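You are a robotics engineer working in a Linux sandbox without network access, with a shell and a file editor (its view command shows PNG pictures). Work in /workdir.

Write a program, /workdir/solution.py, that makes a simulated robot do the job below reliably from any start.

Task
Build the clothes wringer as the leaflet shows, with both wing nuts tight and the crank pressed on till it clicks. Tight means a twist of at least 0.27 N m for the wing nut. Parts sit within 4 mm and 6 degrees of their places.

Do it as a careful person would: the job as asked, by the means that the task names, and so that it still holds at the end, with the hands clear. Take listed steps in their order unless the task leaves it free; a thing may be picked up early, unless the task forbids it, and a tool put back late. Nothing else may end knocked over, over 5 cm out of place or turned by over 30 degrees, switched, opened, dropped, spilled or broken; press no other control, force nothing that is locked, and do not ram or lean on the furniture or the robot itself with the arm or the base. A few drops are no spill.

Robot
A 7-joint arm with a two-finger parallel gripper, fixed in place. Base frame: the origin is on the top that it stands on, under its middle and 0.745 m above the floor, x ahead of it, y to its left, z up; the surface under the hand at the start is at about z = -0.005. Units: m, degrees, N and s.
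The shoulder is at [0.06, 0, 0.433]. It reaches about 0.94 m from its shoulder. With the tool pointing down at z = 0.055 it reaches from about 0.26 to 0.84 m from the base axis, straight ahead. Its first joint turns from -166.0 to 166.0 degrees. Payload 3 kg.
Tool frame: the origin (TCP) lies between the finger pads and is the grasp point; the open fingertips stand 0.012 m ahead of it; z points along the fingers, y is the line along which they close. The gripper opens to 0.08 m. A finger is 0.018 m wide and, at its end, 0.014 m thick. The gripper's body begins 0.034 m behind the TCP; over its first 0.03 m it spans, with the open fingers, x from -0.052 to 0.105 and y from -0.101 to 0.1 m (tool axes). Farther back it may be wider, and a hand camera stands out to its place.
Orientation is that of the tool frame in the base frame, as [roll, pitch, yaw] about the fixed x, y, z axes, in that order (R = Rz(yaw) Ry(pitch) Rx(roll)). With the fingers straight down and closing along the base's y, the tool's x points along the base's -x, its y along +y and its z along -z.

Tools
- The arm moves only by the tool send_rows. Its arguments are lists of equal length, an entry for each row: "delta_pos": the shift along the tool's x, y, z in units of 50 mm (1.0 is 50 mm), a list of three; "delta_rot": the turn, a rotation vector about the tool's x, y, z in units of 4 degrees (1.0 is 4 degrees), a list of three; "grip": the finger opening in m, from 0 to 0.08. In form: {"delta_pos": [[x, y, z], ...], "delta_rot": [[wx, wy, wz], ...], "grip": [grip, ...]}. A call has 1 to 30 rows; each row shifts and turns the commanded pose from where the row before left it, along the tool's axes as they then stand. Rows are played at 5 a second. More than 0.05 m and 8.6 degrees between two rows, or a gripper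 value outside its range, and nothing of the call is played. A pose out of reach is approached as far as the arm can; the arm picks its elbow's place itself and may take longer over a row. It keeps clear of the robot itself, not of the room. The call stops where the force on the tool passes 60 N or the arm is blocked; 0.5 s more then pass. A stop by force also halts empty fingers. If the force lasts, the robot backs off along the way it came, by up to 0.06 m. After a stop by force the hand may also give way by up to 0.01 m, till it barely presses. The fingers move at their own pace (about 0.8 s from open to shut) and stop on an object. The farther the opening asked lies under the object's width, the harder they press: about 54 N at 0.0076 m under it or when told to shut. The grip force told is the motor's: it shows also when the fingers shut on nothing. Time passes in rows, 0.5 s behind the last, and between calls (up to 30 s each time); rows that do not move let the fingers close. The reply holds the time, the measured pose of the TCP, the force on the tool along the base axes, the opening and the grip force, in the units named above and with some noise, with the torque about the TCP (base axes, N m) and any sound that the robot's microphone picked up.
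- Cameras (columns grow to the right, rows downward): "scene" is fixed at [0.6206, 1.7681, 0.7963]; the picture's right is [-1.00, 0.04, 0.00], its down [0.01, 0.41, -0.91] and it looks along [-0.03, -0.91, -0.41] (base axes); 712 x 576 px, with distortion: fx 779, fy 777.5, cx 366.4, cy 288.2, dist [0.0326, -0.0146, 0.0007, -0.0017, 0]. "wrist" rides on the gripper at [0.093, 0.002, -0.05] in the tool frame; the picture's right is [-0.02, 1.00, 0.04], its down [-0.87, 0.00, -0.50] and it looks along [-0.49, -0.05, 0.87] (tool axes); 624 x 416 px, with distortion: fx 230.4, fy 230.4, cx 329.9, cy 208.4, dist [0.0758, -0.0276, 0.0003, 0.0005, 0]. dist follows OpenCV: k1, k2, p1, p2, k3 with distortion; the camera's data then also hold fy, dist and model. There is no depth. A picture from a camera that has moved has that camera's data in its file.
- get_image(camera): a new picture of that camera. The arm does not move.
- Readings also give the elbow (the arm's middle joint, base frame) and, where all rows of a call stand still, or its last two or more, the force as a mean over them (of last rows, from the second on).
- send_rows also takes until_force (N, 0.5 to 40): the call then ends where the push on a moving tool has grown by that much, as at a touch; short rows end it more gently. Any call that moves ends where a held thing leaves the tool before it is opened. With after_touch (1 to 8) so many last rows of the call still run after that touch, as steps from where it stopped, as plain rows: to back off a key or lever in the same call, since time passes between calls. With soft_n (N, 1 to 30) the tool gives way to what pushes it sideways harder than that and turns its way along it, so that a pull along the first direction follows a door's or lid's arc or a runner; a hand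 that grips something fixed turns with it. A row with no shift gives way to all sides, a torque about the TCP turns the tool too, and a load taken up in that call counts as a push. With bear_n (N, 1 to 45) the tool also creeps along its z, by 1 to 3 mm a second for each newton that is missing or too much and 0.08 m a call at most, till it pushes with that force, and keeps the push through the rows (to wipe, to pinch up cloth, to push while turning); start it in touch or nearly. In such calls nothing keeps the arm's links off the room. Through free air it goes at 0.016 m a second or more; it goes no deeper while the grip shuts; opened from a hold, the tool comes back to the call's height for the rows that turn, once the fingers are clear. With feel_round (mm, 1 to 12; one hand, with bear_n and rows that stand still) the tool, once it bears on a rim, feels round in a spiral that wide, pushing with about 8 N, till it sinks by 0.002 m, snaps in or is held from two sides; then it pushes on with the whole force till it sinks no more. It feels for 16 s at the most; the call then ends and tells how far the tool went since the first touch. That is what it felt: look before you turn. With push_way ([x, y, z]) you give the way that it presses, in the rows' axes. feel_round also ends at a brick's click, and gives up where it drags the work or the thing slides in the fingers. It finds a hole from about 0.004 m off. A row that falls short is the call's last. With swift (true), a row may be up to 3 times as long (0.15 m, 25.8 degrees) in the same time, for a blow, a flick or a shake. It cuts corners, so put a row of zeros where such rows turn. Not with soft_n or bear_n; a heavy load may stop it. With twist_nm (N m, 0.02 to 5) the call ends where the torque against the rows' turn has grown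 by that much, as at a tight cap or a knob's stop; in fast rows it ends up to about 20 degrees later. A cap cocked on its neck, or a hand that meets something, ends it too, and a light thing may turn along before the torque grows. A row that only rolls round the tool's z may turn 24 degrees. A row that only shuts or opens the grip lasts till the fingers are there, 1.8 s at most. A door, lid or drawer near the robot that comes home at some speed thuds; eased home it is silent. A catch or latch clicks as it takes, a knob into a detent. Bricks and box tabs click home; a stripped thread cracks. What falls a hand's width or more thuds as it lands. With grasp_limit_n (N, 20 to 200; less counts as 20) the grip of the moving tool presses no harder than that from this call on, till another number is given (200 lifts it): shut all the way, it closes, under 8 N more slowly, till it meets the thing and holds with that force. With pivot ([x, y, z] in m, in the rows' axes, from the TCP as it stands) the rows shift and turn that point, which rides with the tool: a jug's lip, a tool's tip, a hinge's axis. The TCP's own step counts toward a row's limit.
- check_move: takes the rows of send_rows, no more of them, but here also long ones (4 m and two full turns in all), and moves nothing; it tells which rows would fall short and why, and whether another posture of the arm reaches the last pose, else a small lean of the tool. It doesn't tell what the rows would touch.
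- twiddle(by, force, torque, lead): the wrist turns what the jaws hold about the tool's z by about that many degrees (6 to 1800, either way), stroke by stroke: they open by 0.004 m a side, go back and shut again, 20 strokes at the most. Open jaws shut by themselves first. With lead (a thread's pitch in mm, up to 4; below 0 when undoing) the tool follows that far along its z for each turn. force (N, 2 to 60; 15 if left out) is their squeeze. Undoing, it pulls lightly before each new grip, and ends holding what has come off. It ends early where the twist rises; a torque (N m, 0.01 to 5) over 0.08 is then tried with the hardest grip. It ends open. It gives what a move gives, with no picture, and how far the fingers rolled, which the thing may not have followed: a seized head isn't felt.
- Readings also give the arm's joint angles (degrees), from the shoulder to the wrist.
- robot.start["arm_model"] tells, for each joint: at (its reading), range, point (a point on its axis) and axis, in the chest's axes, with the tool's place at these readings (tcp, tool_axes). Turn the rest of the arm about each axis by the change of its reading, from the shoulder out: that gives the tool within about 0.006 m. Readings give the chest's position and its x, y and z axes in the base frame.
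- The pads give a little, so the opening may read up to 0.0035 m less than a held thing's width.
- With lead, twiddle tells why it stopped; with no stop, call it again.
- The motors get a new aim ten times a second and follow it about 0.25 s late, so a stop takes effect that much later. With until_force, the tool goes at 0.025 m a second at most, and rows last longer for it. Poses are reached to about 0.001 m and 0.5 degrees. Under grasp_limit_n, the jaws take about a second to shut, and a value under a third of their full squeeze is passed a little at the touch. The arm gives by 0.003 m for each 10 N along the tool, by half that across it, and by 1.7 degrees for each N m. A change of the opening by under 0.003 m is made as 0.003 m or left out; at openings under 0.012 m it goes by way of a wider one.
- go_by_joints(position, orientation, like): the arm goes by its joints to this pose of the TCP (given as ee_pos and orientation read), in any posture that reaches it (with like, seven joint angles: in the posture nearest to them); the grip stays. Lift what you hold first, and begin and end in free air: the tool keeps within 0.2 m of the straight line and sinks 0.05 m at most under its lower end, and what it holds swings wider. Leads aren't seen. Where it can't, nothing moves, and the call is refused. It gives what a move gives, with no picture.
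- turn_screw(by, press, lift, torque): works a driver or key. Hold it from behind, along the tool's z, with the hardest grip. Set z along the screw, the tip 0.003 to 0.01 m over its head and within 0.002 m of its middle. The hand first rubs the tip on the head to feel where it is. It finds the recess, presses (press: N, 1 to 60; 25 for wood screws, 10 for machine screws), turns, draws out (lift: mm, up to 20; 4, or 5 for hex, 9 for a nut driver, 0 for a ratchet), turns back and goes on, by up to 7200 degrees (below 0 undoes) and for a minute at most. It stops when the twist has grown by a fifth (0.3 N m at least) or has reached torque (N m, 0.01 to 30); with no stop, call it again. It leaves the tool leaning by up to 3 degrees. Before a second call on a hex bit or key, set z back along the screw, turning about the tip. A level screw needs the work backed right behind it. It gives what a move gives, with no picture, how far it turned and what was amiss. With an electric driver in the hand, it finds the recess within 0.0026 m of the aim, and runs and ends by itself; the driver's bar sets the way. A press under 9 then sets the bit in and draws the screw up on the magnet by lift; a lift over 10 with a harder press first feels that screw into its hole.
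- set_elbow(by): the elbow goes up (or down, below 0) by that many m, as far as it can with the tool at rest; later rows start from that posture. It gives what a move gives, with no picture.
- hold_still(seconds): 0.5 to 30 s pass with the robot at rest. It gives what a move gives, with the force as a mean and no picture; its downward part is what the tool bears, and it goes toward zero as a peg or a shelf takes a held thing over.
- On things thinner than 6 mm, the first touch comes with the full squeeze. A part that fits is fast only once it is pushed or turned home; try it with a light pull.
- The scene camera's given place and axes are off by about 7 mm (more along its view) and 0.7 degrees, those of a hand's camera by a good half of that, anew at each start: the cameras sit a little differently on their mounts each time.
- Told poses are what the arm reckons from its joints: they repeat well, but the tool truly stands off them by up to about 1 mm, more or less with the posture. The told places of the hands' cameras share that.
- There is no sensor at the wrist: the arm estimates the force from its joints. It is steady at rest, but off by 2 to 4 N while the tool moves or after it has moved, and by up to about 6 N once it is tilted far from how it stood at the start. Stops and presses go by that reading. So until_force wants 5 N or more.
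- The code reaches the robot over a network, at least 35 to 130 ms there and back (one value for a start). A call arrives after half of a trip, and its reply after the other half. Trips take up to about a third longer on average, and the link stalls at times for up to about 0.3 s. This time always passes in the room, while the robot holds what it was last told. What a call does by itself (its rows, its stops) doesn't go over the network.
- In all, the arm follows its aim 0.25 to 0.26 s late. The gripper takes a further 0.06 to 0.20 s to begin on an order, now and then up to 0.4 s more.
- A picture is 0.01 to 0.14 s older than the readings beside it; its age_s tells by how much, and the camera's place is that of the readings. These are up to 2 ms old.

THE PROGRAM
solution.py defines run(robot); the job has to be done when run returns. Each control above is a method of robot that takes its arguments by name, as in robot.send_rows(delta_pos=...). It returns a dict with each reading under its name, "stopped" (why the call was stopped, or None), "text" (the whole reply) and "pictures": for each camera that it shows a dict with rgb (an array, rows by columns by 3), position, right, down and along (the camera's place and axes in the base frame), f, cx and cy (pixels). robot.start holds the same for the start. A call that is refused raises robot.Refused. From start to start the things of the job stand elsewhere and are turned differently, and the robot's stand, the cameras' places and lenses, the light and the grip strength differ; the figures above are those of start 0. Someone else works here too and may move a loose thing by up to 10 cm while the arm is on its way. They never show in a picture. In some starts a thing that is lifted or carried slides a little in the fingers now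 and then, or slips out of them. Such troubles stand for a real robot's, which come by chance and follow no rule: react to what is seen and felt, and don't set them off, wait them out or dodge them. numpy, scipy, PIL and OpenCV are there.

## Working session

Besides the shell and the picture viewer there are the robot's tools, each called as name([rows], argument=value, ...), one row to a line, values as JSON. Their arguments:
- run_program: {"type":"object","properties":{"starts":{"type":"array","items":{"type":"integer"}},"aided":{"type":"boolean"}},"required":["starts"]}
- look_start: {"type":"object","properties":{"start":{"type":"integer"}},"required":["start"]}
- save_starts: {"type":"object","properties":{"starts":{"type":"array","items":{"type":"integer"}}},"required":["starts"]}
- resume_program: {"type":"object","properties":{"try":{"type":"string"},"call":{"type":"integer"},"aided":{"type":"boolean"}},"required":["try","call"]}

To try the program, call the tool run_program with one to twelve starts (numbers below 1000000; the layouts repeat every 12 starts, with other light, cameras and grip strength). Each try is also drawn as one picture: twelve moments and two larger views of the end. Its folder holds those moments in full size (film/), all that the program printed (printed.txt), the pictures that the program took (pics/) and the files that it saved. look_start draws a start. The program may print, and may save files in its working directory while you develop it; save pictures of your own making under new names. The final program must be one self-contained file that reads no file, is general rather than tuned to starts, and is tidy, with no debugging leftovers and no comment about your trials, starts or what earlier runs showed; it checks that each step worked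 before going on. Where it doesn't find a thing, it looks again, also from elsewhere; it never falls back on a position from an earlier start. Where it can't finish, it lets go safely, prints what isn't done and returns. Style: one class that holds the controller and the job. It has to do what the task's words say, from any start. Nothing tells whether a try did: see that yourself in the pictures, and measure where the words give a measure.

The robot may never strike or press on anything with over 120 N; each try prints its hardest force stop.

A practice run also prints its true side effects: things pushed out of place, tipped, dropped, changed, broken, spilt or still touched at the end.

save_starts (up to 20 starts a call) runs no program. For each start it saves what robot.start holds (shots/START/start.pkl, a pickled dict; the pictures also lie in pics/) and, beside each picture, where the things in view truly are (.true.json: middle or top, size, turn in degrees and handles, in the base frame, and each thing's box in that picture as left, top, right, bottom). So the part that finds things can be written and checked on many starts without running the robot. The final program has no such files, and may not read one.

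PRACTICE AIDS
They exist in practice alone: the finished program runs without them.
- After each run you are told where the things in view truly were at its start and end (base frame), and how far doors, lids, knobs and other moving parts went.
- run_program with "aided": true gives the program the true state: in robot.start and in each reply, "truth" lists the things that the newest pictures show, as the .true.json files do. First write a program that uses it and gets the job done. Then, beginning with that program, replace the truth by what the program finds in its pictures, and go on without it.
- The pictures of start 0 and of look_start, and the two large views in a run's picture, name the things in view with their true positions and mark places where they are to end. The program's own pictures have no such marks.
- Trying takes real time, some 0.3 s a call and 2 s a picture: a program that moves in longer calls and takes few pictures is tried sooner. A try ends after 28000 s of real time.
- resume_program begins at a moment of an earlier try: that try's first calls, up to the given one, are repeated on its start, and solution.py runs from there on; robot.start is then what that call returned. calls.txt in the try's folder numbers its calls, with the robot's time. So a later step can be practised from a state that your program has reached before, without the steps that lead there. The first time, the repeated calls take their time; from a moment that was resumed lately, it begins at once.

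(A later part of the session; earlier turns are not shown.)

```bash
cd /workdir && cat src/a_geom.py src/b_shapes.py src/b_tkinds.py
```

```text
"""Builds the hand clothes wringer from its kit, step by step as its leaflet shows."""
from types import SimpleNamespace as Record

import cv2
import numpy as np
from scipy import ndimage
from scipy.sparse import csr_matrix
from scipy.sparse.csgraph import dijkstra
from scipy.spatial import ConvexHull
from scipy.spatial.transform import Rotation

MM = 0.001
LET_GO = 5 * MM  # how much wider than a part the fingers open to let it go
FREE_AIR = 14 * MM  # the room that the hand keeps when it moves quickly
SEEN = 0.27  # the share of its edges that the pictures must bear out for a part to count as there
TIGHT = 0.52  # the twist that a wing nut gets (N m), well over the 0.27 asked for
EX, EY, EZ = np.eye(3)
LEVEL = (np.eye(3), (20, 20, 0.1, 0.02, 0.02, 20))  # the freedom of a thing that slides on a level top


# ---------------------------------------------------------------- poses

def unit(v):
    v = np.asarray(v, float)
    return v / (np.sqrt((v * v).sum(-1, keepdims=True)) + 1e-12)


def norm(v):
    return float(np.linalg.norm(v))


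def dot(a, b):
    return (a * b).sum(-1)


def cross(a, b):
    return np.array([a[1] * b[2] - a[2] * b[1], a[2] * b[0] - a[0] * b[2], a[0] * b[1] - a[1] * b[0]])


def rotation(vector):
    return cv2.Rodrigues(np.array(vector, float))[0]


def rotvec(matrix):
    return Rotation.from_matrix(matrix[:3, :3]).as_rotvec()


def pose(axes, place):
    T = np.eye(4)
    T[:3, :3], T[:3, 3] = axes, place
    return T


def shift(vector):
    return pose(np.eye(3), vector)


def raised(T, height):
    return shift(EZ * height) @ T


def at_mm(x, y, z):
    return shift(np.array([x, y, z]) * MM)


def turn(axis, degrees):
    return pose(rotation(unit(axis) * np.radians(degrees)), 0)


def inverse(T):
    return pose(T[:3, :3].T, -T[:3, 3] @ T[:3, :3])


def apply(T, points):
    return np.asarray(points, float) @ T[:3, :3].T + T[:3, 3]


def about(point, T):
    """The turn T, made about a point instead of the origin."""
    return shift(point) @ T @ shift(-np.asarray(point))


def angle(a, b):
    return float(np.degrees(np.arctan2(norm(cross(a, b)), a @ b)))


def turn_between(A, B):
    return float(np.degrees(np.arccos(np.clip((np.sum(A[:3, :3] * B[:3, :3]) - 1) / 2, -1, 1))))


def rounded(T):
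    """A pose as finely as the robot keeps it, so that rows add up without drift."""
    return pose(T[:3, :3], T[:3, 3].round(4))


def swing(a, b):
    """The shortest turn that takes direction a to direction b."""
    axis = cross(a, b)
    return turn(axis if norm(axis) > 1e-9 else cross(a, EX + EY / 3), angle(a, b))


# ---------------------------------------------------------------- solids: unions of convex pieces

def box(x0, x1, y0, y1, z0, z1):
    return np.array([[x, y, z] for x in (x0, x1) for y in (y0, y1) for z in (z0, z1)], float)


def circle(radius, z, x=0.0, y=0.0, sides=20):
    a = (np.arange(sides) + 0.5) * 2 * np.pi / sides
    r = radius * (1 + 2.5 / sides ** 2)
    return np.c_[x + r * np.cos(a), y + r * np.sin(a), np.full(sides, float(z))]


def rod(radius, z0, z1, x=0.0, y=0.0, sides=20):
    return np.vstack([circle(radius, z, x, y, sides) for z in (z0, z1)])


def solid(pieces, holes=(), step=2.5, scale=1.0):
    """A solid from the corners of its pieces and the rims of its holes (mm), with points along its edges."""
    planes, edges, count = [], [], 0
    for corners in pieces:
        hull = ConvexHull(corners)
        faces = hull.equations
        planes.append(faces[np.unique(faces.round(4) + 0.0, axis=0, return_index=True)[1]])
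        for f, (triangle, beside) in enumerate(zip(hull.simplices + count, hull.neighbors)):
            for k, g in enumerate(beside):
                if f < g and faces[f, :3] @ faces[g, :3] < 0.9999:
                    edges.append((triangle[k - 1], triangle[k - 2], faces[f, :3], faces[g, :3], False))
        count += len(corners)
    for rim, normal in holes:
        edges += [(count + k, count + (k + 1) % len(rim), normal, normal, True) for k in range(len(rim))]
        count += len(rim)
    corners = np.vstack(list(pieces) + [rim for rim, _ in holes])
    first, second, left, right, drawn = (np.array(column) for column in zip(*edges))
    counts = np.maximum(1, np.round(np.linalg.norm(corners[second] - corners[first], axis=1) / step)).astype(int)
    edge = np.repeat(np.arange(len(edges)), counts)
    share = np.concatenate([(np.arange(n) + 0.5) / n for n in counts])[:, None]
    size = scale * MM
    a, b = corners[first[edge]] * size, corners[second[edge]] * size
    points, along, left, right = a + (b - a) * share, unit(b - a), left[edge], right[edge]
    s = Record(planes=np.vstack(planes) * [1, 1, 1, size], corners=np.vstack(pieces) * size,
               pieces=[p * size for p in pieces], starts=np.cumsum([0] + [len(p) for p in planes[:-1]]))
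    s.middle, s.half = (s.corners.min(0) + s.corners.max(0)) / 2, np.ptp(s.corners, axis=0) / 2
    s.radius, s.pattern = np.linalg.norm(s.corners - s.middle, axis=1).max(), None
    filled = sum(distance(s, points + 0.2 * MM * (np.cos(t) * left + np.sin(t) * np.cross(along, left))) < 0
                 for t in (np.arange(16) + 0.5) * np.pi / 8)
    smooth = (np.sum(left * right, 1) > 0.85) & ~drawn[edge]
    keep = drawn[edge] | np.where(smooth, filled <= 8, (filled != 8) & (filled < 15))
    s.points, s.along, s.left, s.right, s.smooth = (v[keep] for v in (points, along, left, right, smooth))
    s.src = (first[edge][keep], second[edge][keep], share[keep])  # DEV
    return s


def distance(s, points):
    """Signed distance of points from a solid, a little short of the truth near its edges."""
    heights = s.planes[:, :3] @ points.T + s.planes[:, 3:]
    return np.min([h.max(0) for h in np.split(heights, s.starts[1:])], axis=0)


def gap(a, b, limit):
    """The distance between two (solid, pose) pairs, where it is under the limit."""
    least = limit
    for (s, S), (t, T) in ((a, b), (b, a)):
        relative = inverse(S) @ T
        if np.any(np.abs(apply(relative, t.middle) - s.middle) > s.half + t.radius + limit):
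            return limit
        points = apply(relative, t.points)
        points = points[np.all(np.abs(points - s.middle) < s.half + limit, axis=1)]
        if len(points):
            least = min(least, distance(s, points).min())
    return least


def hidden(s, points, eye, slack=0.3 * MM):
    """Which of the points the solid hides from the eye (all in the solid's axes)."""
    planes = s.planes.astype(np.float32)
    near = planes[:, :3] @ points.T.astype(np.float32) + (planes[:, 3:] + np.float32(slack))
    far = (planes[:, :3] @ eye + planes[:, 3] + slack).astype(np.float32)[:, None]
    crossing = near / (near - far + np.float32(1e-12))
    enter = np.where(near > 0, np.where(far > 0, 2, crossing), 0)
    leave = np.where((far > 0) & (near <= 0), crossing, 1)
    cuts = s.starts[1:]
    return np.any([a.max(0) < b.min(0) for a, b in zip(np.split(enter, cuts), np.split(leave, cuts))], axis=0)


def edges_seen(s, eye):
    """Indices of the edge points of a solid that show from the eye (in the solid's axes)."""
    sight = eye - s.points
    left, right = np.sum(sight * s.left, 1) > 0, np.sum(sight * s.right, 1) > 0
    index = np.flatnonzero(np.where(s.smooth, left ^ right, left | right))
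    return index[~hidden(s, s.points[index], eye)]


# ---------------------------------------------------------------- the kit (mm, at the nominal size)
# The frame's axes: x runs to the crank end, y to the back, z up from the board that it stands on.

SIDES = (1, -1)
POST_X, POST_TOP, SILL_TOP = 103.15, 139.3, 41.0
STUD_Y, STUD_TOP = 21.0, 167.2
PIN_X, PIN_Y, PIN_FOOT, PIN_TOP = 66.9, -52.35, 64.45, 91.9
ROLLER_RADIUS, SHAFT_RADIUS, DRIVE_END = 19.15, 4.7, 137.5
BAR_THICK = 11.4
BOARD_TOP, BOARD_X, BOARD_Y = -0.5, (-411.2, 411.2), (-220.0, 96.0)
TABLE_TOP, BATTEN_TOP = -10.0, 7.4
SHELF_REST = (152.5, -176.6, BATTEN_TOP)


def frame_shape():
    pieces = [box(-125.6, 125.6, -71.3, 42.7, 3, 10.2)]
    for s in SIDES:
        pieces += [box(s * 95.95, s * 110.3, t * 14.65, t * 27.2, 10.2, POST_TOP) for t in SIDES]
        pieces += [box(s * 95.95, s * 110.3, -14.65, 14.65, 10.2, SILL_TOP),
                   rod(3.7, POST_TOP, STUD_TOP, s * POST_X, -s * STUD_Y, 12),
                   rod(6.1, 10.2, PIN_FOOT, s * PIN_X, PIN_Y, 12), rod(3.5, PIN_FOOT, PIN_TOP, s * PIN_X, PIN_Y, 12)]
    return pieces, []


def rests_shape():
    """The battens, chocks and pegs on the kit's board."""
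    spots = [(-357.7, 9.7, 28.4, 4.9), (-357.7, -133.1, 28.4, 4.9), (109.6, -176.6, 4.7, 20.7), (195.5, -176.6, 4.7, 20.7),
             (193.6, -109.8, 5.5, 9.4), (381.9, -95.7, 3.7, 13.3), (381.9, -171.7, 3.7, 13.3)]
    chocks = [box(x + a, x + b, y - 6, y + 6, BOARD_TOP, top) for x in (-198.5, -270.1) for y in (-4.8, -119.6)
              for a, b, top in ((-26, -21.9, 17.8), (-21.9, 21.9, 3), (21.9, 26, 17.8))]
    return (chocks + [box(x - a, x + a, y - b, y + b, BOARD_TOP, BATTEN_TOP) for x, y, a, b in spots]
            + [rod(3.7, BOARD_TOP, 10.5, 381.9, y, 12) for y in (54, -19.4)]), []


def pan_shape():
    walls = [box(-91.3, 91.3, s * 24.3, s * 26.8, 0, 20.8) for s in SIDES]
    ends = [box(s * 88.8, s * 91.3, -24.3, 24.3, 0, 20.8) for s in SIDES]
    return walls + ends + [box(-88.8, 88.8, -24.3, 24.3, 0, 2.9)], []


def flanges(height):
    return [box(t * 8.37, t * 11.8, s * 13.65, s * 19.8, 0, height) for s in SIDES for t in SIDES]


def fork_shape():
    prongs = [box(-11.8, 11.8, s * 5.42, s * 13.65, 0, 60.3) for s in SIDES]
    return prongs + flanges(60.3) + [box(-11.8, 11.8, -5.42, 5.42, 0, 12)], []


def roller_shape(end):
    return [rod(ROLLER_RADIUS, -88.2, 88.2, sides=28), rod(SHAFT_RADIUS, 88.2, end, sides=12),
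            rod(SHAFT_RADIUS, -118.2, -88.2, sides=12)], []


def block_shape():
    return [box(-11.8, 11.8, -13.65, 13.65, 0, 14.3), rod(3.6, 14.3, 23, sides=12)] + flanges(14.3), []


def tube_shape(radius, bore, height):
    return [rod(radius, 0, height)], [(circle(bore, height, sides=16), EZ), (circle(bore, 0, sides=16), -EZ)]


def bar_shape():
    holes = [(circle(4.0, z, s * POST_X, -s * STUD_Y, 12), n) for s in SIDES for z, n in ((BAR_THICK, EZ), (0, -EZ))]
    handle = np.vstack([box(-46.5, 46.5, -8.1, 8.1, BAR_THICK, 26.5), box(-44.5, 44.5, -6.1, 6.1, 28.4, 28.5)])
    return [box(-120.5, 120.5, -27.6, 27.6, 0, BAR_THICK), handle], holes


def nut_shape():
    wing = [(6.86, 2.54), (16.82, 8.75), (18.87, 19.9), (11.72, 20.66), (6.86, 12.05)]
    hub, holes = tube_shape(7.46, 4.1, 12.54)
    return hub + [np.array([[s * x, y, z] for x, z in wing for y in (-1.45, 1.45)]) for s in SIDES], holes


def shelf_shape():
    holes = [(circle(4.2, z, s * PIN_X, 0, 12), n) for s in SIDES for z, n in ((8.4, EZ), (0, -EZ))]
    return [box(-87.9, 87.9, -17.15, 17.15, 0, 8.4)], holes


def crank_shape():
    return ([rod(9.7, 0, 18.9), box(6, 44, -6.1, 6.1, 8.6, 18.9), rod(8.37, 18.9, 63.8, 37)],
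            [(circle(5, 0, sides=12), -EZ)])


def finger_shape():
    """A shut finger in tool axes: the tip with its pad, the slanted shank and the root."""
    return [box(-8.7, 8.7, 0, 14.5, -6, 12), box(-10.5, 10.5, 12, 26.4, -36, -23),
            np.vstack([box(-8.7, 8.7, 8, 15.5, -6.1, -6), box(-10.5, 10.5, 19, 26.4, -23, -22.9)])], []


def palm_shape(camera_place):
    """The rest of the hand in tool axes: body, the box on its back, the camera with its stalk, and the flange."""
    body = np.vstack([box(-17, 17, -97, 97, -35, -34), box(-20.5, 20.5, -103, 101, -44, -40),
                      box(-26, 26, -103, 101, -108, -100)])
    camera = np.vstack([apply(shift(place) @ turn(EY, -34), box(-13, 13, -14, 14, -23, 1))
                        for place in ([88, 0, -50], camera_place / MM)])
    stalk = np.vstack([box(28, 29, -5, 5, -102, -90), box(90, 91, -5, 5, -72, -60)])
    return [body, box(-52, -26, -16, 16, -84, -46), camera, stalk, rod(46, -250, -98, sides=10),
            box(-36, 36, -100, 100, -148, -106)], []


def wrist_shape():
    """The wrist joint and the end of the forearm, which runs along z."""
    return [np.vstack([circle(radius, z, sides=8) for radius, z in ((66, -130), (66, 28), (34, 64))])], []


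def robot_shape(margin):
    """The robot's plinth, with a margin round it, and its trunk, in the base frame."""
    plinth = np.vstack([rod(30 + margin, -20, 135, s * 152, t * 152, 12) for s in SIDES for t in SIDES])
    return [plinth, rod(115, 107, 520, 30, 0, 10)], []


def backdrop_shape():
    """The room that the leaflet and the laundry tub take behind the board, in the frame's axes."""
    leaflet = np.vstack([box(-350, 175, 112, 400, -20, -10), box(-350, 175, 260, 400, 269, 270)])
    return [leaflet, box(-750, -330, 105, 400, -20, 110)], []


def pad_marks(opening):
    """Points and directions along the sharp edges of the black finger pads, in tool axes."""
    lines = np.array([[(-8.3, 1.5, -6.0), (-8.3, 7, -6.0)], [(-7, 8.35, -6.0), (7, 8.35, -6.0)],
                      [(8.3, 9.66, -4), (8.3, 9.66, 6)], [(6.7, 2, 10.67), (6.7, 8.5, 10.67)],
                      [(-8.3, 0.07, -5), (-8.3, 0.07, 1)]]) * MM + EY * opening / 2
    lines = np.vstack([lines, lines * [1, -1, 1]])
    return np.vstack([np.linspace(a, b, 8) for a, b in lines]), np.repeat(unit(lines[:, 1] - lines[:, 0]), 8, 0)


def kit(scale, hand):
    """The kinds of part. rests: which way is down, in the part's axes, and the turn after which it looks the same.

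    A washer or a large part lies as its first rest tells, unless it has fallen.
    """
    upright, on_side, still = (-EZ, 180), (EX, 180), (-EZ, 1)
    table = {
        "pan": (1, "blue", pan_shape(), [upright, (EZ, 180), (EY, 360), (EX, 360)]),
        "top roller": (1, "red", roller_shape(118.2), [on_side]),
        "bar": (1, "brown", bar_shape(), [upright, (EY, 360), (unit([0, 0.61, 0.79]), 360)]),
        "drive roller": (1, "pale", roller_shape(DRIVE_END), [(EX, 360)]),
        "shelf": (1, "pale", shelf_shape(), [upright, (EY, 180)]),
        "fork": (2, "red", fork_shape(), [upright, (EX, 360), (EY, 360), (EZ, 180)]),
        "guide": (2, "yellow", tube_shape(10.43, 3.9, 22.8), [still, on_side]),
        "crank": (1, "black and brown", crank_shape(), [(unit([0.21, 0, -1]), 360), (EY, 360), (-EY, 360)]),
        "nut": (2, "brass", nut_shape(), [upright] + [(unit([x, 1, 0]), 360) for x in (0, 0.33, -0.33)]),
        "block": (2, "black", block_shape(), [upright, (EX, 360), (EY, 360)]),
        "washer": (2, "steel and pale", tube_shape(10.6, 3.9, 3.0), [still, on_side]),
        "spring": (2, "steel", tube_shape(7.1, 4.9, 20.7), [still, on_side])}
    kinds = {}
    for name, (count, colour, shape, rests) in table.items():
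        large = np.ptp(np.vstack(shape[0]), axis=0).max() > 100
        s = solid(*shape, step=4 if large else 2, scale=scale)
        clear = [grasp for grasp in grasps(name, scale)
                 if all(gap(piece, (s, np.eye(4)), MM) > 0.8 * MM for piece in hand(grasp.G, grasp.width + 12 * MM))]
        kinds[name] = Record(name=name, count=count, colour=colour, large=large, tube=rests[0] is still, solid=s,
                             rests=rests[:1] if large or name == "washer" else rests, falls=rests, grasps=clear, hunts=0)
    coils = [(circle(6.2, z), side * EZ) for z in (6, 10.3, 14.7) for side in SIDES]
    kinds["spring"].solid.pattern = solid([rod(6.2, 2, 18.7)], coils, step=2, scale=scale)
    thin = kinds["washer"].solid
    thin.left = thin.right = np.sign(thin.points - thin.middle) * EZ
    return kinds


def grasps(name, scale):
    """The ways to hold a kind of part.

    G is the tool's pose in the part's axes as the fingers close, and H once the part is lifted. fits: it may go into
    its seat so. firm: it sits in the fingers just so. grounded: the fingertips go down till they touch the table.
    """
    found = []

    def add(centre, closing, approach, width, depths, pitches, cost=0.0, roll=0.0, squares=False, **traits):
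        base = pose(np.array([cross(closing, approach), closing, approach]).T, np.array(centre) * scale * MM)
        for rank, depth in enumerate(depths):
            for pitch in pitches:
                G, H = (base @ turn(EX, r) @ turn(EY, pitch) @ at_mm(0, 0, -depth) for r in (roll, 0 if squares else roll))
                found.append(Record(G=G, H=H, width=width * scale * MM, cost=cost + 0.4 * rank,
                                    **{"fits": True, "firm": True, "grounded": False, **traits}))

    def add_by_tips(point, under, closing, down, width, leans, cost, **traits):
        """Grasps in which the pads close on a given point with their lowest corners so far under it."""
        for lean in leans:
            tipped, level = turn(closing, lean)[:3, :3], cross(down, closing)
            lowest = point + under * (down + (level / np.tan(np.radians(2 * lean)) if lean else 0))
            corner = 8.7 / scale * np.sign(lean) * (tipped @ level)
            add(lowest - corner, closing, tipped @ down, width, [12], [0], cost, fits=False, grounded=True, **traits)

    steep, slanted = (0, 8, -8, 16, -16, 24, -24, 31, -31), (38, -38, 45, -45, 52, -52, 60, -60)
    across = (75, -75, 90, -90, 110, -110)
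    if name == "pan":
        for x in (0, 16, -16, 24, -24, 32, -32):
            add((x, 0, 15), EY, -EZ, 53.6, [6.5], steep[:3], abs(x) / 50)
        add((74, 0, 10.4), EY, -EZ, 53.6, [6], slanted + (120, -120, 128, -128, 135, -135), 2, fits=False)
        for side in SIDES:
            add((0, -20, 10.4), side * EZ, EY, 20.8, [3], steep[:5], 2, fits=False)
    elif "roller" in name:
        for z in (0, 14, -14, 26, -26):
            for side in SIDES:
                add((0, 0, z), side * EY, EX, 2 * ROLLER_RADIUS, [3], steep, abs(z) / 50)
    elif name == "fork":
        for y in (0, 11, -11):
            add((0, y, 54), EX, -EZ, 23.6, [4, 7], steep, abs(y) / 40)
        add((0, 0, 48), EX, -EZ, 23.6, [4], slanted, 0.5)
        add((0, 0, 48), EY, -EZ, 39.6, [4, 6], slanted, 1)
        for closing, width in ((EX, 23.6), (EY, 39.6)):
            add((0, 0, 30), closing, -EZ, width, [5], across, 1, fits=False)
            add((0, 0, 12), closing, -EZ, width, [4], (128, -128, 135, -135, 142, -142, 180), 1, fits=False)
    elif name == "block":
        for y in (0, 6, -6, 11, -11):
            add((0, y, 9), EX, -EZ, 23.6, [5, 8], steep if y else steep + slanted, abs(y) / 40)
        add((0, 0, 8), EY, -EZ, 39.6, [5, 7], steep + slanted, 3)
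        for closing, width in ((EX, 23.6), (EY, 39.6)):
            add((0, 0, 7), closing, -EZ, width, [6], across + (135, -135, 160, -160), 1, fits=False)
    elif name in ("spring", "guide"):
        width, depths = (15, [4, 7, 10, 12]) if name == "spring" else (20.9, [3, 7.5, 10])
        add((0, 0, 14), EY, -EZ, width, depths, steep + slanted)
        add((0, 0, 11), EY, -EZ, width, [7], across[:4], 1, fits=False)
        add((0, 0, 11), EZ, EX, 20.7 if name == "spring" else 22.8, [7], steep[:1], 3, fits=False)
    elif name == "washer":
        add((0, 0, 1.5), EY, -EZ, 21.2, [8, 9.5], steep[:3])
        add((0, 0, 1.5), EY, -EZ, 21.2, [12.5], steep[:1], 2, grounded=True)
        add((0, 0, 1.5), EY, -EZ, 21.2, [8.5, 10.5], slanted, 3, fits=False)
        add_by_tips(EZ * 3, 1.5, EY, -EZ, 21.2, (10, -10, 20, -20, 30, -30), 3)
    elif name == "bar":
        for x in (0, 18, -18, 34, -34):
            add((x, 0, 22), EY, -EZ, 16.2, [6.5, 9], steep, abs(x) / 25)
            for roll in (10, -10):
                add((x, 0, 22), EY, -EZ, 17.2, [9, 11, 13], steep, 2.5 + abs(x) / 25, roll, True, fits=False)
            for roll in (14, -14, 20, -20, 25, -25):
                _, closing, up = turn(EX, roll)[:3, :3].T
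                edge = np.array([x, -27.6 * np.sign(roll), 17.5 * abs(closing[2]) / scale + 0.7])
                reach = (np.array([x, 8.1 * np.sign(roll), 26.5]) - edge) @ closing
                add_by_tips(edge + closing * reach / 2, 0, closing, -up, abs(reach), (0, 12, -12, 24, -24), abs(roll) / 3,
                            firm=False)
        for side in SIDES:
            for roll in (0, 18, -18, 26, -26):
                add((0, -20, 5.7), side * EZ, EY, 11.4 + abs(roll) / 8, [4], steep[:5], 2 + abs(roll) / 10, roll, True, fits=False)
        for x in (0, 62, -62, 82, -82, 102, -102):
            add((x, 0, 6), EY, -EZ, 55.2, [9, 13], steep[:1] + steep[3:] + slanted[:4], 2 + abs(x) / 25, fits=False)
    elif name == "nut":
        add((0, 0, 8), EY, -EZ, 14.9, [6], steep[:5])
        add((0, 0, 19), EX, -EZ, 37.7, [2], steep[:5], 1)
        for tips in unit([[x, y, 0] for x in SIDES for y in (0, 0.3, -0.3)]):
            for down in (cross(EZ, tips), cross(tips, EZ)):
                add_by_tips(EZ * 18, 7.46 - 2 / scale, tips, down, 37.7 - 3 * abs(tips[1]), (0, 20, -20) + slanted[:6], 1)
    elif name == "shelf":
        for x in (0, 20, -20, 36, -36):
            for roll in (14, -14, 0):
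                add((x, 0, 4.2), EY, -EZ, 35.3 if roll else 34.3, [7.5, 9.5], steep[:5], abs(x) / 25, roll)
        for x in (0, 35, -35, 58, -58, 78, -78):
            add_by_tips(np.array([x, 0, 5.7]), 4.2, EY, -EZ, 34.3, (0, 15, -15, 30, -30, 45, -45), 2 + abs(x) / 25)
            for side in SIDES:
                add((x, -11, 4.2), side * EZ, EY, 8.4, [4], steep[:5], 1 + abs(x) / 25, fits=False)
    elif name == "crank":
        for side in SIDES:
            add((0, 0, 12), side * EY, -EZ, 19.4, [3, 6], (24, 31, 38, 45, 52, -24, -31, -38, -45, -52))
            for closing in (EX, EY):
                add((37, 0, 50), side * closing, -EZ, 16.7, [4, 8], (0, 16, -16) + slanted + across, 1, fits=False)
            for up in SIDES:
                add((3, 0, 9.45), side * EZ, up * EY, 18.9, [4], (0, 16, -16), 2, fits=False)
    return found


def pinches(s, T):
    """Ways to pinch a part from above however it lies, deepest first. It may turn between the pads."""
    points, found = apply(T, s.points), []
    flat = np.ptp(points[:, 2]) < 6 * MM
    for heading in range(0, 360, 15):
        for aside in (0, 5, -5):
            over = shift(points.mean(0)) @ turn(EZ, heading) @ turn(EY, 180) @ at_mm(aside, 0, 0)
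            x, y, _ = apply(inverse(over), points).T
            low, high = (end(y[np.abs(x) < 10 * MM]) for end in (np.min, np.max))
            beside = [x[beyond] for beyond in (y < low - MM, y > high + MM) if beyond.any()]
            wedged = any(sides.min() < 0 < sides.max() for sides in beside)
            found += [Record(G=(G := inverse(T) @ over @ shift(EY * (low + high) / 2) @ turn(EY, pitch) @ at_mm(0, 0, -depth)),
                             H=G, width=high - low, cost=(depth / 7) ** 3 + abs(aside) / 5 + len(beside), fits=False,
                             firm=False, grounded=flat and depth > 10)
                      for pitch in (0, 20, -20, 38, -38) for depth in (5, 7.5, 10, 12.5) if high - low < 0.066 and not wedged]
    return sorted(found, key=lambda grasp: grasp.cost)


def lookalikes(kind, T):
    """The poses in which a part looks as it does at T; a round one that lies is turned with its x about down."""
    if not kind.tube and "roller" not in kind.name:
        return [T] if kind.name == "crank" else [T, T @ turn(EZ, 180)]
    flip = about(kind.solid.middle, turn(EX, 180))
    if abs(T[2, 2]) > 0.7:
        return [(T if T[2, 2] > 0 else T @ flip) @ turn(EZ, a) for a in range(0, 360, 15)]
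    T = T @ turn(EZ, np.degrees(np.arctan2(-T[2, 1], -T[2, 0])))
    return [P @ turn(EZ, a) for P in [T, T @ flip][:1 if kind.name == "drive roller" else 2] for a in (0, 10, -10, 20, -20)]


def unspun(kind, T, like):
    """The pose T, but for a round part without the turn about its own axis that sets it apart from the other pose."""
    if not kind.tube and "roller" not in kind.name:
        return T
    return pose(swing(like[:3, 2], T[:3, 2])[:3, :3] @ like[:3, :3], T[:3, 3])


def backward(T):
    """The way up for the tool at T that keeps to the plane of the pads."""
    return unit(EZ - T[:3, 1] * T[2, 1])


def outward(T):
    """The way along the pads that leads away from the robot's plinth, for a tool that stands beside it; else zero."""
    way = unit(T[:3, 3] * [1, 1, 0]) * (np.abs(T[:2, 3]).max() < 0.25)
    return way - T[:3, 1] * (T[:3, 1] @ way)


def backed(T, length):
    """The tool's pose on the way to or from a grasp, so far above it."""
    return shift(backward(T) * length + outward(T) * max(0, length - 14 * MM)) @ T
```

```bash
cd /workdir && cat src/c_vision.py src/d_find.py src/e_arm.py
```

```text
# ---------------------------------------------------------------- pictures

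def make_view(picture):
    """A picture with its camera: T takes camera axes to the base frame."""
    u, _, vt = np.linalg.svd(np.array([picture[k] for k in ("right", "down", "along")], float).T)
    K = np.diag([picture["f"], picture.get("fy", picture["f"]), 1.0])
    K[:2, 2] = picture["cx"] - 0.5, picture["cy"] - 0.5
    rgb = np.ascontiguousarray(picture["rgb"], np.uint8)
    root = np.sqrt(cv2.GaussianBlur(rgb.astype(np.float32), (0, 0), 0.6) + 12) * 20
    mix = np.float32([[0.33, 0.34, 0.33], [0.9, -0.9, 0], [0.4, 0.4, -0.8]])
    told = pose(u @ vt, picture["position"])
    return Record(rgb=rgb, tone=cv2.transform(root, mix), told=told, T=told, K=K, f=float(picture["f"]),
                  dist=np.array(picture.get("dist", np.zeros(5)), float), free=np.ones(rgb.shape[:2], bool), maps={})


def project(view, points):
    """Pixels of points in the base frame; those out of the camera's sight fall far outside the picture."""
    c = (np.asarray(points) - view.T[:3, 3]) @ view.T[:3, :3]
    depth = np.maximum(c[..., 2], 1e-4)
    x, y = c[..., 0] / depth, c[..., 1] / depth
    r = np.minimum(x * x + y * y, 4.0)
    k1, k2, p1, p2, k3 = view.dist
    radial = 1 + r * (k1 + r * (k2 + r * k3)) + (r < 4) * 2 * (p1 * y + p2 * x)
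    return np.stack([(x * radial + p2 * r) * view.K[0, 0] + view.K[0, 2],
                     (y * radial + p1 * r) * view.K[1, 1] + view.K[1, 2]], -1)


def camera_rays(view, pixels):
    flat = cv2.undistortPointsIter(np.asarray(pixels, float).reshape(-1, 1, 2), view.K, view.dist, None, None,
                                   (cv2.TERM_CRITERIA_COUNT, 20, 0)).reshape(-1, 2)
    return unit(np.c_[flat, np.ones(len(flat))])


def in_sight(view, pixels, margin=4):
    """Which pixels lie in the picture and are not covered by the hand."""
    h, w = view.free.shape
    u, v = pixels[..., 0], pixels[..., 1]
    inside = (u > margin) & (v > margin) & (u < w - 1 - margin) & (v < h - 1 - margin)
    return inside & view.free[np.clip(v + 0.5, 0, h - 1).astype(int), np.clip(u + 0.5, 0, w - 1).astype(int)]


def sample(image, pixels):
    grid = np.clip(pixels, -9, 9999).astype(np.float32).reshape(len(pixels), -1, 2)
    values = cv2.remap(image, grid, None, cv2.INTER_LINEAR, borderMode=cv2.BORDER_REPLICATE)
    return values.reshape(pixels.shape[:-1] + image.shape[2:])


def unblocked(view, points, others):
    """Which points none of the other (solid, pose) pairs hides."""
    eye, clear = view.T[:3, 3], np.ones(len(points), bool)
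    reach = np.linalg.norm(points - eye, axis=1)
    rays = (points - eye) / reach[:, None]
    for s, T in others:
        middle = apply(T, s.middle) - eye
        ahead = rays @ middle
        near = clear & (middle @ middle - ahead ** 2 < s.radius ** 2) & (ahead < reach + s.radius)
        if near.any():
            back = inverse(T)
            clear[near] = ~hidden(s, apply(back, points[near]), apply(back, eye))
    return clear


def edge_pixels(view, points, along, others=()):
    """Those of the edge points that a view shows: their places, pixels and normals in the picture."""
    pixels = project(view, points)
    tangent = project(view, points + along * MM) - pixels
    per_mm = view.f * MM / np.linalg.norm(points - view.T[:3, 3], axis=1)
    keep = in_sight(view, pixels) & (np.linalg.norm(tangent, axis=1) > 0.25 * per_mm)
    keep[keep] = unblocked(view, points[keep], others)
    view.kept = keep  # DEV
    return points[keep], pixels[keep], unit(tangent[keep, ::-1] * [1, -1])


def outline(s, T, view, others=()):
    """The edge points of a solid at pose T that a view shows."""
    index = edges_seen(s, apply(inverse(T), view.T[:3, 3]))
    view.index = index  # DEV
    return edge_pixels(view, apply(T, s.points[index]), s.along[index] @ T[:3, :3].T, others)


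def steps_across(view, pixels, normals, reach, count=3):
    """Offsets (px) and heights of the strongest steps in the picture across each edge point."""
    offsets = np.arange(-reach - 1.25, reach + 1.3, 0.5)
    line = pixels[:, None] + normals[:, None] * offsets[:, None]
    side = (normals[:, ::-1] * [-1.3, 1.3])[:, None]
    profile = sum(sample(view.tone, line + side * k) for k in (-1, 0, 1)) / 3
    slope = np.linalg.norm(profile[:, 3:] - profile[:, :-3], axis=2)
    before, here, after = slope[:, :-2], slope[:, 1:-1], slope[:, 2:]
    height = np.where((here > before) & (here >= after), here, 0)
    place = offsets[1:-4] + 0.75 + 0.25 * (after - before) / np.maximum(2 * here - before - after, 1e-3) * (height > 0)
    best = np.argsort(-height, axis=1)[:, :count]
    return np.take_along_axis(place, best, 1), np.take_along_axis(height, best, 1)


def edge_terms(view, points, pixels, normals, sigma, faint=12.0):
    """For each edge point: the picture's steps near it, how far to trust them, and its pixels of shift per metre."""
    place, height = steps_across(view, pixels, normals, np.ceil(2.2 * sigma + 0.5))
    moved = project(view, points[:, None] + np.eye(3) * 1e-5) - pixels[:, None]
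    return Record(points=points, place=place, trust=height ** 2 / (height ** 2 + faint ** 2),
                  gain=np.einsum("nij,nj->ni", moved, normals) / 1e-5)


def match_steps(place, trust, moved, sigma):
    """Softly assigns edge points to steps: weight and offset for each point."""
    w = trust * np.exp(-0.5 * ((place - moved[:, None]) / sigma) ** 2)
    total = w.sum(1)
    return total / (total + 0.25), (w * place).sum(1) / (total + 1e-9)


def edge_maps(view, spread):
    """For eight directions, how much like an edge the picture is at or near each pixel (0 to 255)."""
    if spread not in view.maps:
        gx, gy = (cv2.Sobel(view.tone, -1, dx, 1 - dx, scale=1 / 8) for dx in (1, 0))
        a, b = (cv2.GaussianBlur(cv2.transform(m, np.ones((1, 3))), (0, 0), 0.6) for m in (gx * gx - gy * gy, 2 * gx * gy))
        power = cv2.magnitude(a, b) + 1e-3
        crest = power / (power + 4.5 ** 2) * np.sqrt(power / cv2.dilate(power, np.ones((3, 3))))
        disc = cv2.getStructuringElement(cv2.MORPH_ELLIPSE, (2 * spread + 1,) * 2)
        maps = []
        for t in np.arange(8, dtype=np.float32) * np.float32(np.pi / 4):
            m = cv2.convertScaleAbs(crest * np.maximum((a * np.cos(t) + b * np.sin(t)) / power, 0) ** 2, alpha=255)
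            maps.append(cv2.GaussianBlur(cv2.dilate(m, disc), (0, 0), 0.7 * spread) if spread else m)
        view.maps[spread] = np.array(maps)
    return view.maps[spread]


def edge_response(view, pixels, normals, spread):
    direction = np.round(np.arctan2(normals[:, 1], normals[:, 0]) * 8 / np.pi).astype(int) % 8
    h, w = view.free.shape
    u, v = (np.clip(pixels[..., k] + 0.5, 0, n - 1).astype(int) for k, n in enumerate((w, h)))
    return edge_maps(view, spread).ravel()[(direction * h + v) * w + u] / 255


def support(s, T, views, others=(), spread=0):
    """The share of the solid's visible edges, and more loosely of the pattern on it, that the pictures bear out."""
    found = [edge_response(view, *outline(s, T, view, others)[1:], spread) for view in views]
    share = float(np.concatenate(found).sum() / (sum(map(len, found)) + 0.05 * len(s.points)))
    return (share + support(s.pattern, T, views, others, 2)) / 2 if s.pattern else share


def best_shift(s, T, views, shifts, spread, others=(), most=60):
    """Tries the pose at each of the shifts; gives the best score and pose."""
    total, count = np.zeros(len(shifts)), 6
    for view in views:
        points, pixels, normals = outline(s.pattern or s, T, view, others)
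        few = np.linspace(0, len(points) - 1, min(most, len(points))).astype(int)
        slopes = (project(view, points[few, None] + np.eye(3) * MM) - pixels[few, None]) / MM
        moved = (shifts @ slopes.transpose(1, 0, 2).reshape(3, -1)).reshape(len(shifts), -1, 2)
        total += edge_response(view, pixels[few] + moved, normals[few], spread).sum(1)
        count += len(few)
    best = int(np.argmax(total))
    return total[best] / count, shift(shifts[best]) @ T


def grid(reach, step, heights=(0.0,)):
    side = np.arange(-(reach // step), reach // step + 1) * step
    return np.array([[x, y, z] for x in side for y in side for z in heights if np.hypot(x, y) <= reach])


def refine(s, T, views, sigmas=(3, 2, 1.3, 0.9, 0.6), others=(), slack=None):
    """Moves a pose until the solid's edges lie on those in the pictures.

    slack = (axes, six spreads in mm and degrees) holds the pose near the one given, along and about those axes.
    """
    axes, spreads = slack or (np.eye(3), (30, 30, 30, 60, 60, 60))
    root = np.kron(np.eye(2), axes[:3, :3].T) / (np.array(spreads) * np.repeat([MM, np.pi / 180], 3))[:, None]
    hold, gone = root.T @ root, np.zeros(6)
    for sigma in sigmas:
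        middle = apply(T, s.middle)
        terms = [edge_terms(view, *seen, sigma) for view in views if len((seen := outline(s, T, view, others))[0])]
        if not terms:
            break
        J = np.vstack([np.c_[e.gain, np.cross(e.points - middle, e.gain)] for e in terms])
        place, trust = np.vstack([e.place for e in terms]), np.vstack([e.trust for e in terms])
        x = np.zeros(6)
        for _ in range(5):
            weight, offset = match_steps(place, trust, J @ x, sigma)
            x = np.linalg.solve((J.T * weight) @ J + hold, J.T @ (weight * offset) - hold @ gone)
        T = shift(x[:3]) @ about(middle, pose(rotation(x[3:]), 0)) @ T
        gone += x
    return T


def silhouette(view, s, T, grow=0):
    """The pixels that a solid at pose T covers."""
    mask = np.zeros(view.free.shape, np.uint8)
    for piece in s.pieces:
        corners = apply(T, piece)
        if np.all((corners - view.T[:3, 3]) @ view.T[:3, 2] > 5 * MM):
            rim = cv2.convexHull(np.round(project(view, corners) * 8).astype(np.int32))
            cv2.fillConvexPoly(mask, rim, 1, shift=3)
            if grow:
                cv2.polylines(mask, [rim], True, 1, 2 * grow, shift=3)
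    return mask > 0


def covered(view, things):
    """The pixels that any of the (solid, pose) pairs covers."""
    key = b"".join(T.tobytes() for _, T in things)
    if view.maps.get("things") != key:
        view.maps.update(things=key, covered=np.any([silhouette(view, s, T, 2) for s, T in things], axis=0))
    return view.maps["covered"]


def ramp(value, low, high):
    return np.clip((value - low) / (high - low), 0, 1)


def colour_map(view, colour):
    """How much each pixel looks like the colour (0 to 1), judged against the grey of the kit's board."""
    if colour not in view.maps:
        r, g, b = np.moveaxis(np.log(cv2.GaussianBlur(view.rgb.astype(np.float32), (0, 0), 0.8) + 8) - view.grey, 2, 0)
        red, yellow = r - g, g - b
        plain = ramp(np.abs(red) + np.abs(yellow), 0.4, 0.25)
        black, brown = ramp(g, -0.45, -0.85) * plain, ramp(red, 0.1, 0.18) * ramp(red + yellow, 0.24, 0.36)
        slope = cv2.magnitude(*(cv2.Sobel(view.tone[..., 0], -1, dx, 1 - dx) for dx in (1, 0)))
        busy = ramp(cv2.medianBlur(cv2.convertScaleAbs(slope, alpha=2.5), 11).astype(np.float32), 30, 130)
        pale, steel = ramp(g, 0.1, 0.3) * view.board, busy * plain * ramp(g, -1.2, -0.6)
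        found = {"blue": ramp(red + yellow, -0.15, -0.35), "red": ramp(red, 0.28, 0.42),
                 "brown": brown * ramp(red, 0.6, 0.45), "yellow": ramp(yellow - red, 0.15, 0.4),
                 "brass": ramp(yellow, 0.25, 0.45) * ramp(yellow - red, 0.05, 0.25),
                 "black": black, "black and brown": np.maximum(black, brown),
                 "pale": pale, "steel": steel, "steel and pale": np.maximum(steel, pale * ramp(red + yellow, 0.3, 0.2))}[colour]
        view.maps[colour] = (found * 255).astype(np.uint8)
    return view.maps[colour]


def calibrate(views, frame, scale, lens, sigmas):
    """Fits the frame's pose, the kit's size and the true seat of the hand's camera to the frame and the pads."""
    spreads = np.r_[[20 * MM] * 3, np.radians([0.02, 0.02, 10]), [3 * MM] * 3, np.radians([0.25] * 3), 0.02]
    hold = np.diag(spreads ** -2.0)
    for sigma in sigmas:
        s, rows = solid(*frame_shape(), step=4, scale=scale), []
        for view in views:
            view.T = view.told @ lens
            whole = Record(**{**vars(view), "free": np.ones_like(view.free)})
            marks, along = pad_marks(view.opening)
            pads = edge_pixels(whole, apply(view.tool, marks), along @ view.tool[:3, :3].T)
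            for seen, faint, fixed in ((outline(s, frame, view), 12, 1), (pads, 30, 0)):
                if len(seen[0]):
                    e = edge_terms(view, *seen, sigma, faint)
                    arm, sight, axes = e.points - frame[:3, 3], e.points - view.T[:3, 3], view.T[:3, :3]
                    rows.append((np.c_[e.gain * fixed, np.cross(arm, e.gain) * fixed, -e.gain @ axes,
                                       -np.cross(sight, e.gain) @ axes, np.sum(arm * e.gain, 1) * fixed],
                                 e.place, e.trust))
        J, place, trust = (np.vstack(column) for column in zip(*rows))
        gone = np.r_[0, 0, 0, rotvec(swing(EZ, frame[:3, 2])), lens[:3, 3], rotvec(lens), 0]
        x = np.zeros(13)
        for _ in range(6):
            weight, offset = match_steps(place, trust, J @ x, sigma)
            weight = weight / sigma ** 2
            x = np.linalg.solve((J.T * weight) @ J + hold, J.T @ (weight * offset) - hold @ gone)
        frame = shift(x[:3]) @ about(frame[:3, 3], pose(rotation(x[3:6]), 0)) @ frame
        lens, scale = lens @ pose(rotation(x[9:12]), x[6:9]), scale * (1 + x[12])
    for view in views:
        view.T = view.told @ lens
    return frame, scale, lens


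def views_of(place, radius, views, count=5):
    """The nearest views that show most of a ball."""
    rim = place + np.array([EX, EY, -EX, -EY, 0 * EZ]) * min(radius * 0.7, 0.025)
    shown = [v for v in views if in_sight(v, project(v, rim)).sum() >= 4 and norm(v.T[:3, 3] - place) < 0.35 + 2 * radius]
    return sorted(shown, key=lambda v: norm(v.T[:3, 3] - place))[:count]


def polish(s, starts, views, others, worth):
    """The pose of most worth reached from the given ones, also by tipping the best of them this way and that."""
    def fitted(T):
        T = refine(s, T, views, (2.5, 2, 1.5, 1, 0.7), others)
        return worth(T), T

    best = max(map(fitted, starts), key=lambda found: found[0])
    for _ in range(3):
        T = best[1]
        arms = np.ptp(s.corners, axis=0)
        tipped = [T @ about(s.middle, turn(axis, sign * min(16, 0.9 / np.delete(arms, k).max())))
                  for k, axis in enumerate(np.eye(3)) for sign in SIDES]
        other = max(map(fitted, tipped), key=lambda found: found[0])
        settled, best = other[0] < best[0] + 0.015, max(best, other, key=lambda found: found[0])
        if settled:
            break
    return best[1]


def resting(s, down):
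    """The pose of a solid that lies over the origin with the given direction down."""
    T = swing(down, -EZ)
    return shift(-np.r_[apply(T, s.middle)[:2], apply(T, s.corners)[:, 2].min()]) @ T


def rough_poses(kind, place, views, others, reach, floors):
    """Scored poses, best first, of a part that rests near a place on one of the floors (heights)."""
    s, found = kind.solid, []
    step = 4 * MM if kind.large else 2 * MM
    shifts = grid(reach, step, floors)
    for down, period in kind.rests:
        lying = resting(s, down)
        for heading in range(0, period, 5 if kind.large else 12):
            T = shift(place * [1, 1, 0] + EZ * np.mean(floors)) @ turn(EZ, heading) @ lying
            found.append(best_shift(s, T, views, shifts - EZ * np.mean(floors), 3 if kind.large else 2, others, 40))
    return sorted(found, key=lambda f: -f[0])


def nearest_rest(kind, T):
    """The direction that would point down if the part lay in the rest that is nearest to its pose."""
    downs = [down for down, _ in kind.rests]
    if kind.tube or "roller" in kind.name:
        downs = [unit(-T[2, :3] * (np.abs(down) if down[2] else 1 - EZ)) for down in downs]
    return T[:3, :3] @ max(downs + [down * [-1, -1, 1] for down in downs], key=lambda down: -T[2, :3] @ down)


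def sight_frame(view):
    """The rough pose of the frame, the green thing on the table, in one view; None if it doesn't show."""
    s = solid(*frame_shape(), step=5)
    r, g, b = np.moveaxis(np.log(cv2.GaussianBlur(view.rgb.astype(np.float32), (0, 0), 1) + 8), 2, 0)
    eye, places = view.T[:3, 3], []
    for green, blue in ((0.3, -0.08), (0.3, 0.08), (0.18, 0.0), (0.4, 0.25)):
        _, _, stats, centres = cv2.connectedComponentsWithStats(((g - r > green) & (b - g < blue)).astype(np.uint8))
        for k in np.argsort(-stats[1:, 4])[:4] + 1:
            ray = view.T[:3, :3] @ camera_rays(view, centres[k])[0]
            place = (eye + ray * (0.04 - eye[2]) / ray[2]) * [1, 1, 0.1]
            if ray[2] < 0 and 0.3 < norm(place) < 0.85 and stats[k, 4] > 80 and all(norm(place - p) > 0.04 for p in places):
                places.append(place)
    shifts = grid(0.11, 0.006)
    rough = sorted((best_shift(s, shift(place) @ turn(EZ, a), [view], shifts, 3, most=150)
                    for place in places for a in range(0, 360, 4)), key=lambda f: -f[0])
    fits = [refine(s, best_shift(s, T, [view], shifts / 3, 3, most=150)[1], [view], (5, 4, 3, 2, 1.3),
                   slack=(np.eye(3), (50, 50, 3, 0.02, 0.02, 30))) for _, T in rough[:12]]
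    score, frame = max(((support(s, T, [view]), T) for T in fits), key=lambda f: f[0], default=(0, None))
    return frame if score > 0.33 else None


# Stances for looking over the table: x, y, z (mm, frame axes), the camera's heading and its added dip (degrees).
SURVEY = [(-110, -10, 220, 200, 25), (-290, -60, 200, 200, 0), (-320, -70, 220, 270, 5), (-20, -40, 220, 270, 10),
          (-70, -20, 220, 360, -10), (180, -130, 215, 380, 25), (360, -150, 140, 360, 15), (360, 30, 140, 360, 15),
          (400, -60, 140, 270, 15), (240, 20, 150, 270, 15), (250, -170, 140, 270, 15), (370, -130, 140, 200, 15),
          (300, 20, 150, 190, 15)]
LOOKOUT = 0.28  # the height from which the frame is looked for
HEIGHTS = (0.05, 0.08, 0.11, 0.15, 0.19, 0.22, 0.25, 0.28, 0.32)  # at which the tool may cross the table


class WringerBuilder:
    """The arm's controller and the job."""

    def __init__(self, robot):
        self.robot = robot
        self.reply = self.tool = self.joints = self.opening = None
        self.parts, self.steps, self.shunned, self.mirages = [], [], [], []
        self.held = self.hold = self.width = self.frame = self.site = None
        self.heard, self.askew = "", False
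        self.note(robot.start)
        self.aim, self.grip = self.tool, min(self.opening, 0.08)
        model = robot.start["arm_model"]
        joints = np.array(model["point"]) + robot.start["chest position"]
        self.shoulder = joints[1]
        self.upper_arm, self.forearm = norm(joints[3] - joints[1]), norm(joints[4] - joints[3])
        wrist = np.array(model["tool_axes"]) @ (np.array(model["point"][4]) - model["tcp"])
        self.wrist_aside, self.wrist_back = norm(wrist[:2]), -wrist[2]
        self.forearm_bend = np.radians(angle(joints[4] - joints[3], model["axis"][4]))
        self.roll_middle = np.mean(model["range"][6])
        self.mount = inverse(self.tool) @ make_view(robot.start["pictures"]["wrist"]).told
        self.lens = np.eye(4)
        self.grey = np.log(np.full(3, 128, np.float32))
        self.finger, self.palm = solid(*finger_shape(), step=3), solid(*palm_shape(self.mount[:3, 3]), step=12)
        self.wrist = solid(*wrist_shape(), step=20)
        self.scale = 1.0

    # ------------------------------------------------------------ the arm

    def note(self, reply):
        self.reply = reply
        self.tool = pose(Rotation.from_euler("xyz", reply["orientation"], degrees=True).as_matrix(), reply["ee_pos"])
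        self.joints, self.opening = np.array(reply["joint angles"]), reply["opening"]
        self.heard += "".join(line for line in reply["text"].splitlines() if line.startswith("heard"))

    def grip_holds(self):
        """Tells whether the fingers hold their part as they did; if not, notes whether it has fallen or only turned."""
        if abs(self.opening - self.width) < min(4 * MM, self.width / 2) and "left the tool" not in (self.reply["stopped"] or ""):
            return True
        self.note(self.robot.hold_still(seconds=1.0))
        log("DROPPED" if self.opening < 0.7 * MM else "ASKEW", self.held.kind.name, self.opening, self.width)  # DEV
        self.width, self.askew = self.opening, True
        if self.opening < 0.7 * MM:
            self.lose_fallen(self.held)
            self.held = None
        return False

    def posture(self, T):
        """The arm with its elbow up and the tool at T, for one pose or an array of them."""
        x, z = T[..., :3, 0], T[..., :3, 2]
        knuckle = T[..., :3, 3] - z * self.wrist_back - self.shoulder
        inward = unit(z * dot(knuckle, z)[..., None] - knuckle)
        span = knuckle + inward * self.wrist_aside
        length, out = np.sqrt(dot(span, span)), unit(span * [1, 1, 0])
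        cosine = (length ** 2 + self.forearm ** 2 - self.upper_arm ** 2) / (2 * length * self.forearm)
        dip = (np.arccos(np.clip(cosine, -1, 1)) - np.arcsin(span[..., 2] / length) + self.forearm_bend)[..., None]
        axis, level = out * np.cos(dip) - EZ * np.sin(dip), np.cross(EZ, out)
        roll = np.degrees(np.arctan2(dot(np.cross(inward, x), z), dot(inward, x))) - self.roll_middle
        return Record(wrist=span + self.shoulder, axis=axis, roll=(roll + 180) % 360 - 180,
                      bend=np.degrees(np.arcsin(dot(np.cross(axis, z), level))), aside=dot(z, level),
                      spare=self.upper_arm + self.forearm - length)

    def lean_and_heading(self, T):
        """A tool pose as a lean from straight down and a heading, counted the way that the last joint can turn."""
        lean = swing(-EZ, T[:3, 2])
        x = lean[:3, :3].T @ T[:3, 0]
        heading = np.degrees(np.arctan2(-x[1], -x[0]))
        out = T[:3, 3] - T[:3, 2] * self.wrist_back - self.shoulder
        near = np.degrees(np.arctan2(out[1], out[0])) - self.posture(T).roll - self.roll_middle
        return rotvec(lean), (heading - near + 180) % 360 - 180 + near

    def between(self, A, B, step, swivel):
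        """Tool poses from A to B, at most step metres and swivel degrees apart, easing in and out."""
        (lean_a, heading_a), (lean_b, heading_b) = self.lean_and_heading(A), self.lean_and_heading(B)
        sweep = abs(heading_b - heading_a) + np.degrees(norm(lean_b - lean_a))
        count = max(1, int(np.ceil(max(norm(B[:3, 3] - A[:3, 3]) / step, sweep / swivel))))
        pace = np.ones(count) if count < 3 else np.r_[0.4, np.ones(count), 0.4]
        return [pose(rotation(lean_a + (lean_b - lean_a) * u), A[:3, 3] + (B[:3, 3] - A[:3, 3]) * u)
                @ turn(EZ, heading_a + (heading_b - heading_a) * u) @ turn(EY, 180) for u in np.cumsum(pace) / pace.sum()]

    def play(self, poses, **options):
        """Sends the tool through the poses, one row each; tells whether all of them were played without mishap."""
        for first in range(0, len(poses), 30):
            batch = [rounded(T) for T in poses[first:first + 30]]
            rows = [inverse(a) @ b for a, b in zip([rounded(self.aim)] + batch, batch)]
            try:
                self.note(self.robot.send_rows(delta_pos=[(row[:3, 3] / 0.05).round(7).tolist() for row in rows],
                                               delta_rot=[(np.degrees(rotvec(row)) / 4).round(7).tolist() for row in rows],
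                                               grip=[float(self.grip)] * len(rows), **options))
            except self.robot.Refused:
                log("Refused", traceback.format_exc()[-300:])  # DEV
                return False
            self.aim = batch[-1]
            log("  play", len(rows), options or "", "at", self.where(), "err", (self.tool[:3, 3] - self.aim[:3, 3]) / MM, round(turn_between(self.tool, self.aim), 2), self.reply["ft_force"], "open", self.opening, "q", self.joints.round().tolist(), self.reply["stopped"] or "")  # DEV
            short = self.reply["stopped"] or "out of reach" in self.reply["text"] or norm((self.tool - self.aim)[:3, 3]) > 0.03
            log("SHORT", [l for l in self.reply["text"].splitlines() if "reach" in l]) if short and not self.reply["stopped"] else 0  # DEV
            if self.held and not self.grip_holds() or short:
                self.aim = self.tool
                return False
        return True

    def move(self, *goals, step=0.04, swivel=8.0, rest=0):
        """Moves through free air by way of the given poses; tells whether the tool arrived."""
        poses = []
        for a, b in zip((self.aim,) + goals, goals):
            poses += self.between(a, b, step, swivel)
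        self.play(poses + poses[-1:] * rest)
        miss = inverse(self.aim) @ self.tool
        share = 1.0 if norm(miss[:3, 3]) > 2 * MM or turn_between(miss, np.eye(4)) > 1 else 0.2 * (len(poses) > 3)
        self.aim = self.aim @ pose(rotation(rotvec(miss) * share), miss[:3, 3] * share)
        return norm(self.tool[:3, 3] - goals[-1][:3, 3]) < 6 * MM and turn_between(self.tool, goals[-1]) < 3

    def steer(self, goal, step=0.004, rest=1, **options):
        """A short move that also makes up for what the tool now stands off its aim."""
        return self.play((poses := self.between(self.aim, goal @ inverse(self.tool) @ self.aim, step, 3.0))
                         + poses[-1:] * rest, **options)

    def feel(self, goal, force, step=0.004):
        """Steers to a pose until something stands in the way; gives the distance that is left."""
        left, held = np.inf, self.held
        while not self.steer(goal, step, until_force=force) and self.held is held:
            before, left = left, norm((self.tool - goal)[:3, 3])
            if left < 1.5 * MM or left > before - MM:
                break
        return norm((self.tool - goal)[:3, 3])

    def set_grip(self, opening, **options):
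        self.grip = float(np.clip(opening, 0, 0.08))
        self.play([self.aim] * 2, **options)

    def picture(self):
        """A new view from the hand's camera, which also tells the tool's pose more finely than the readings."""
        picture = self.robot.get_image(camera="wrist")["pictures"]["wrist"]
        view = make_view(picture)
        view.T, view.tool, view.opening = view.told @ self.lens, view.told @ inverse(self.mount), self.opening
        self.balance(view)
        view.id = keep_shot(picture, self)  # DEV
        return view

    def stance(self, x, y, z, heading, pitch=0.0):
        """A tool pose over the board's point (mm): the camera looks along heading, and further down by pitch."""
        return self.site @ at_mm(x, y, z) @ turn(EZ, heading) @ turn(EY, 180 + pitch)
```

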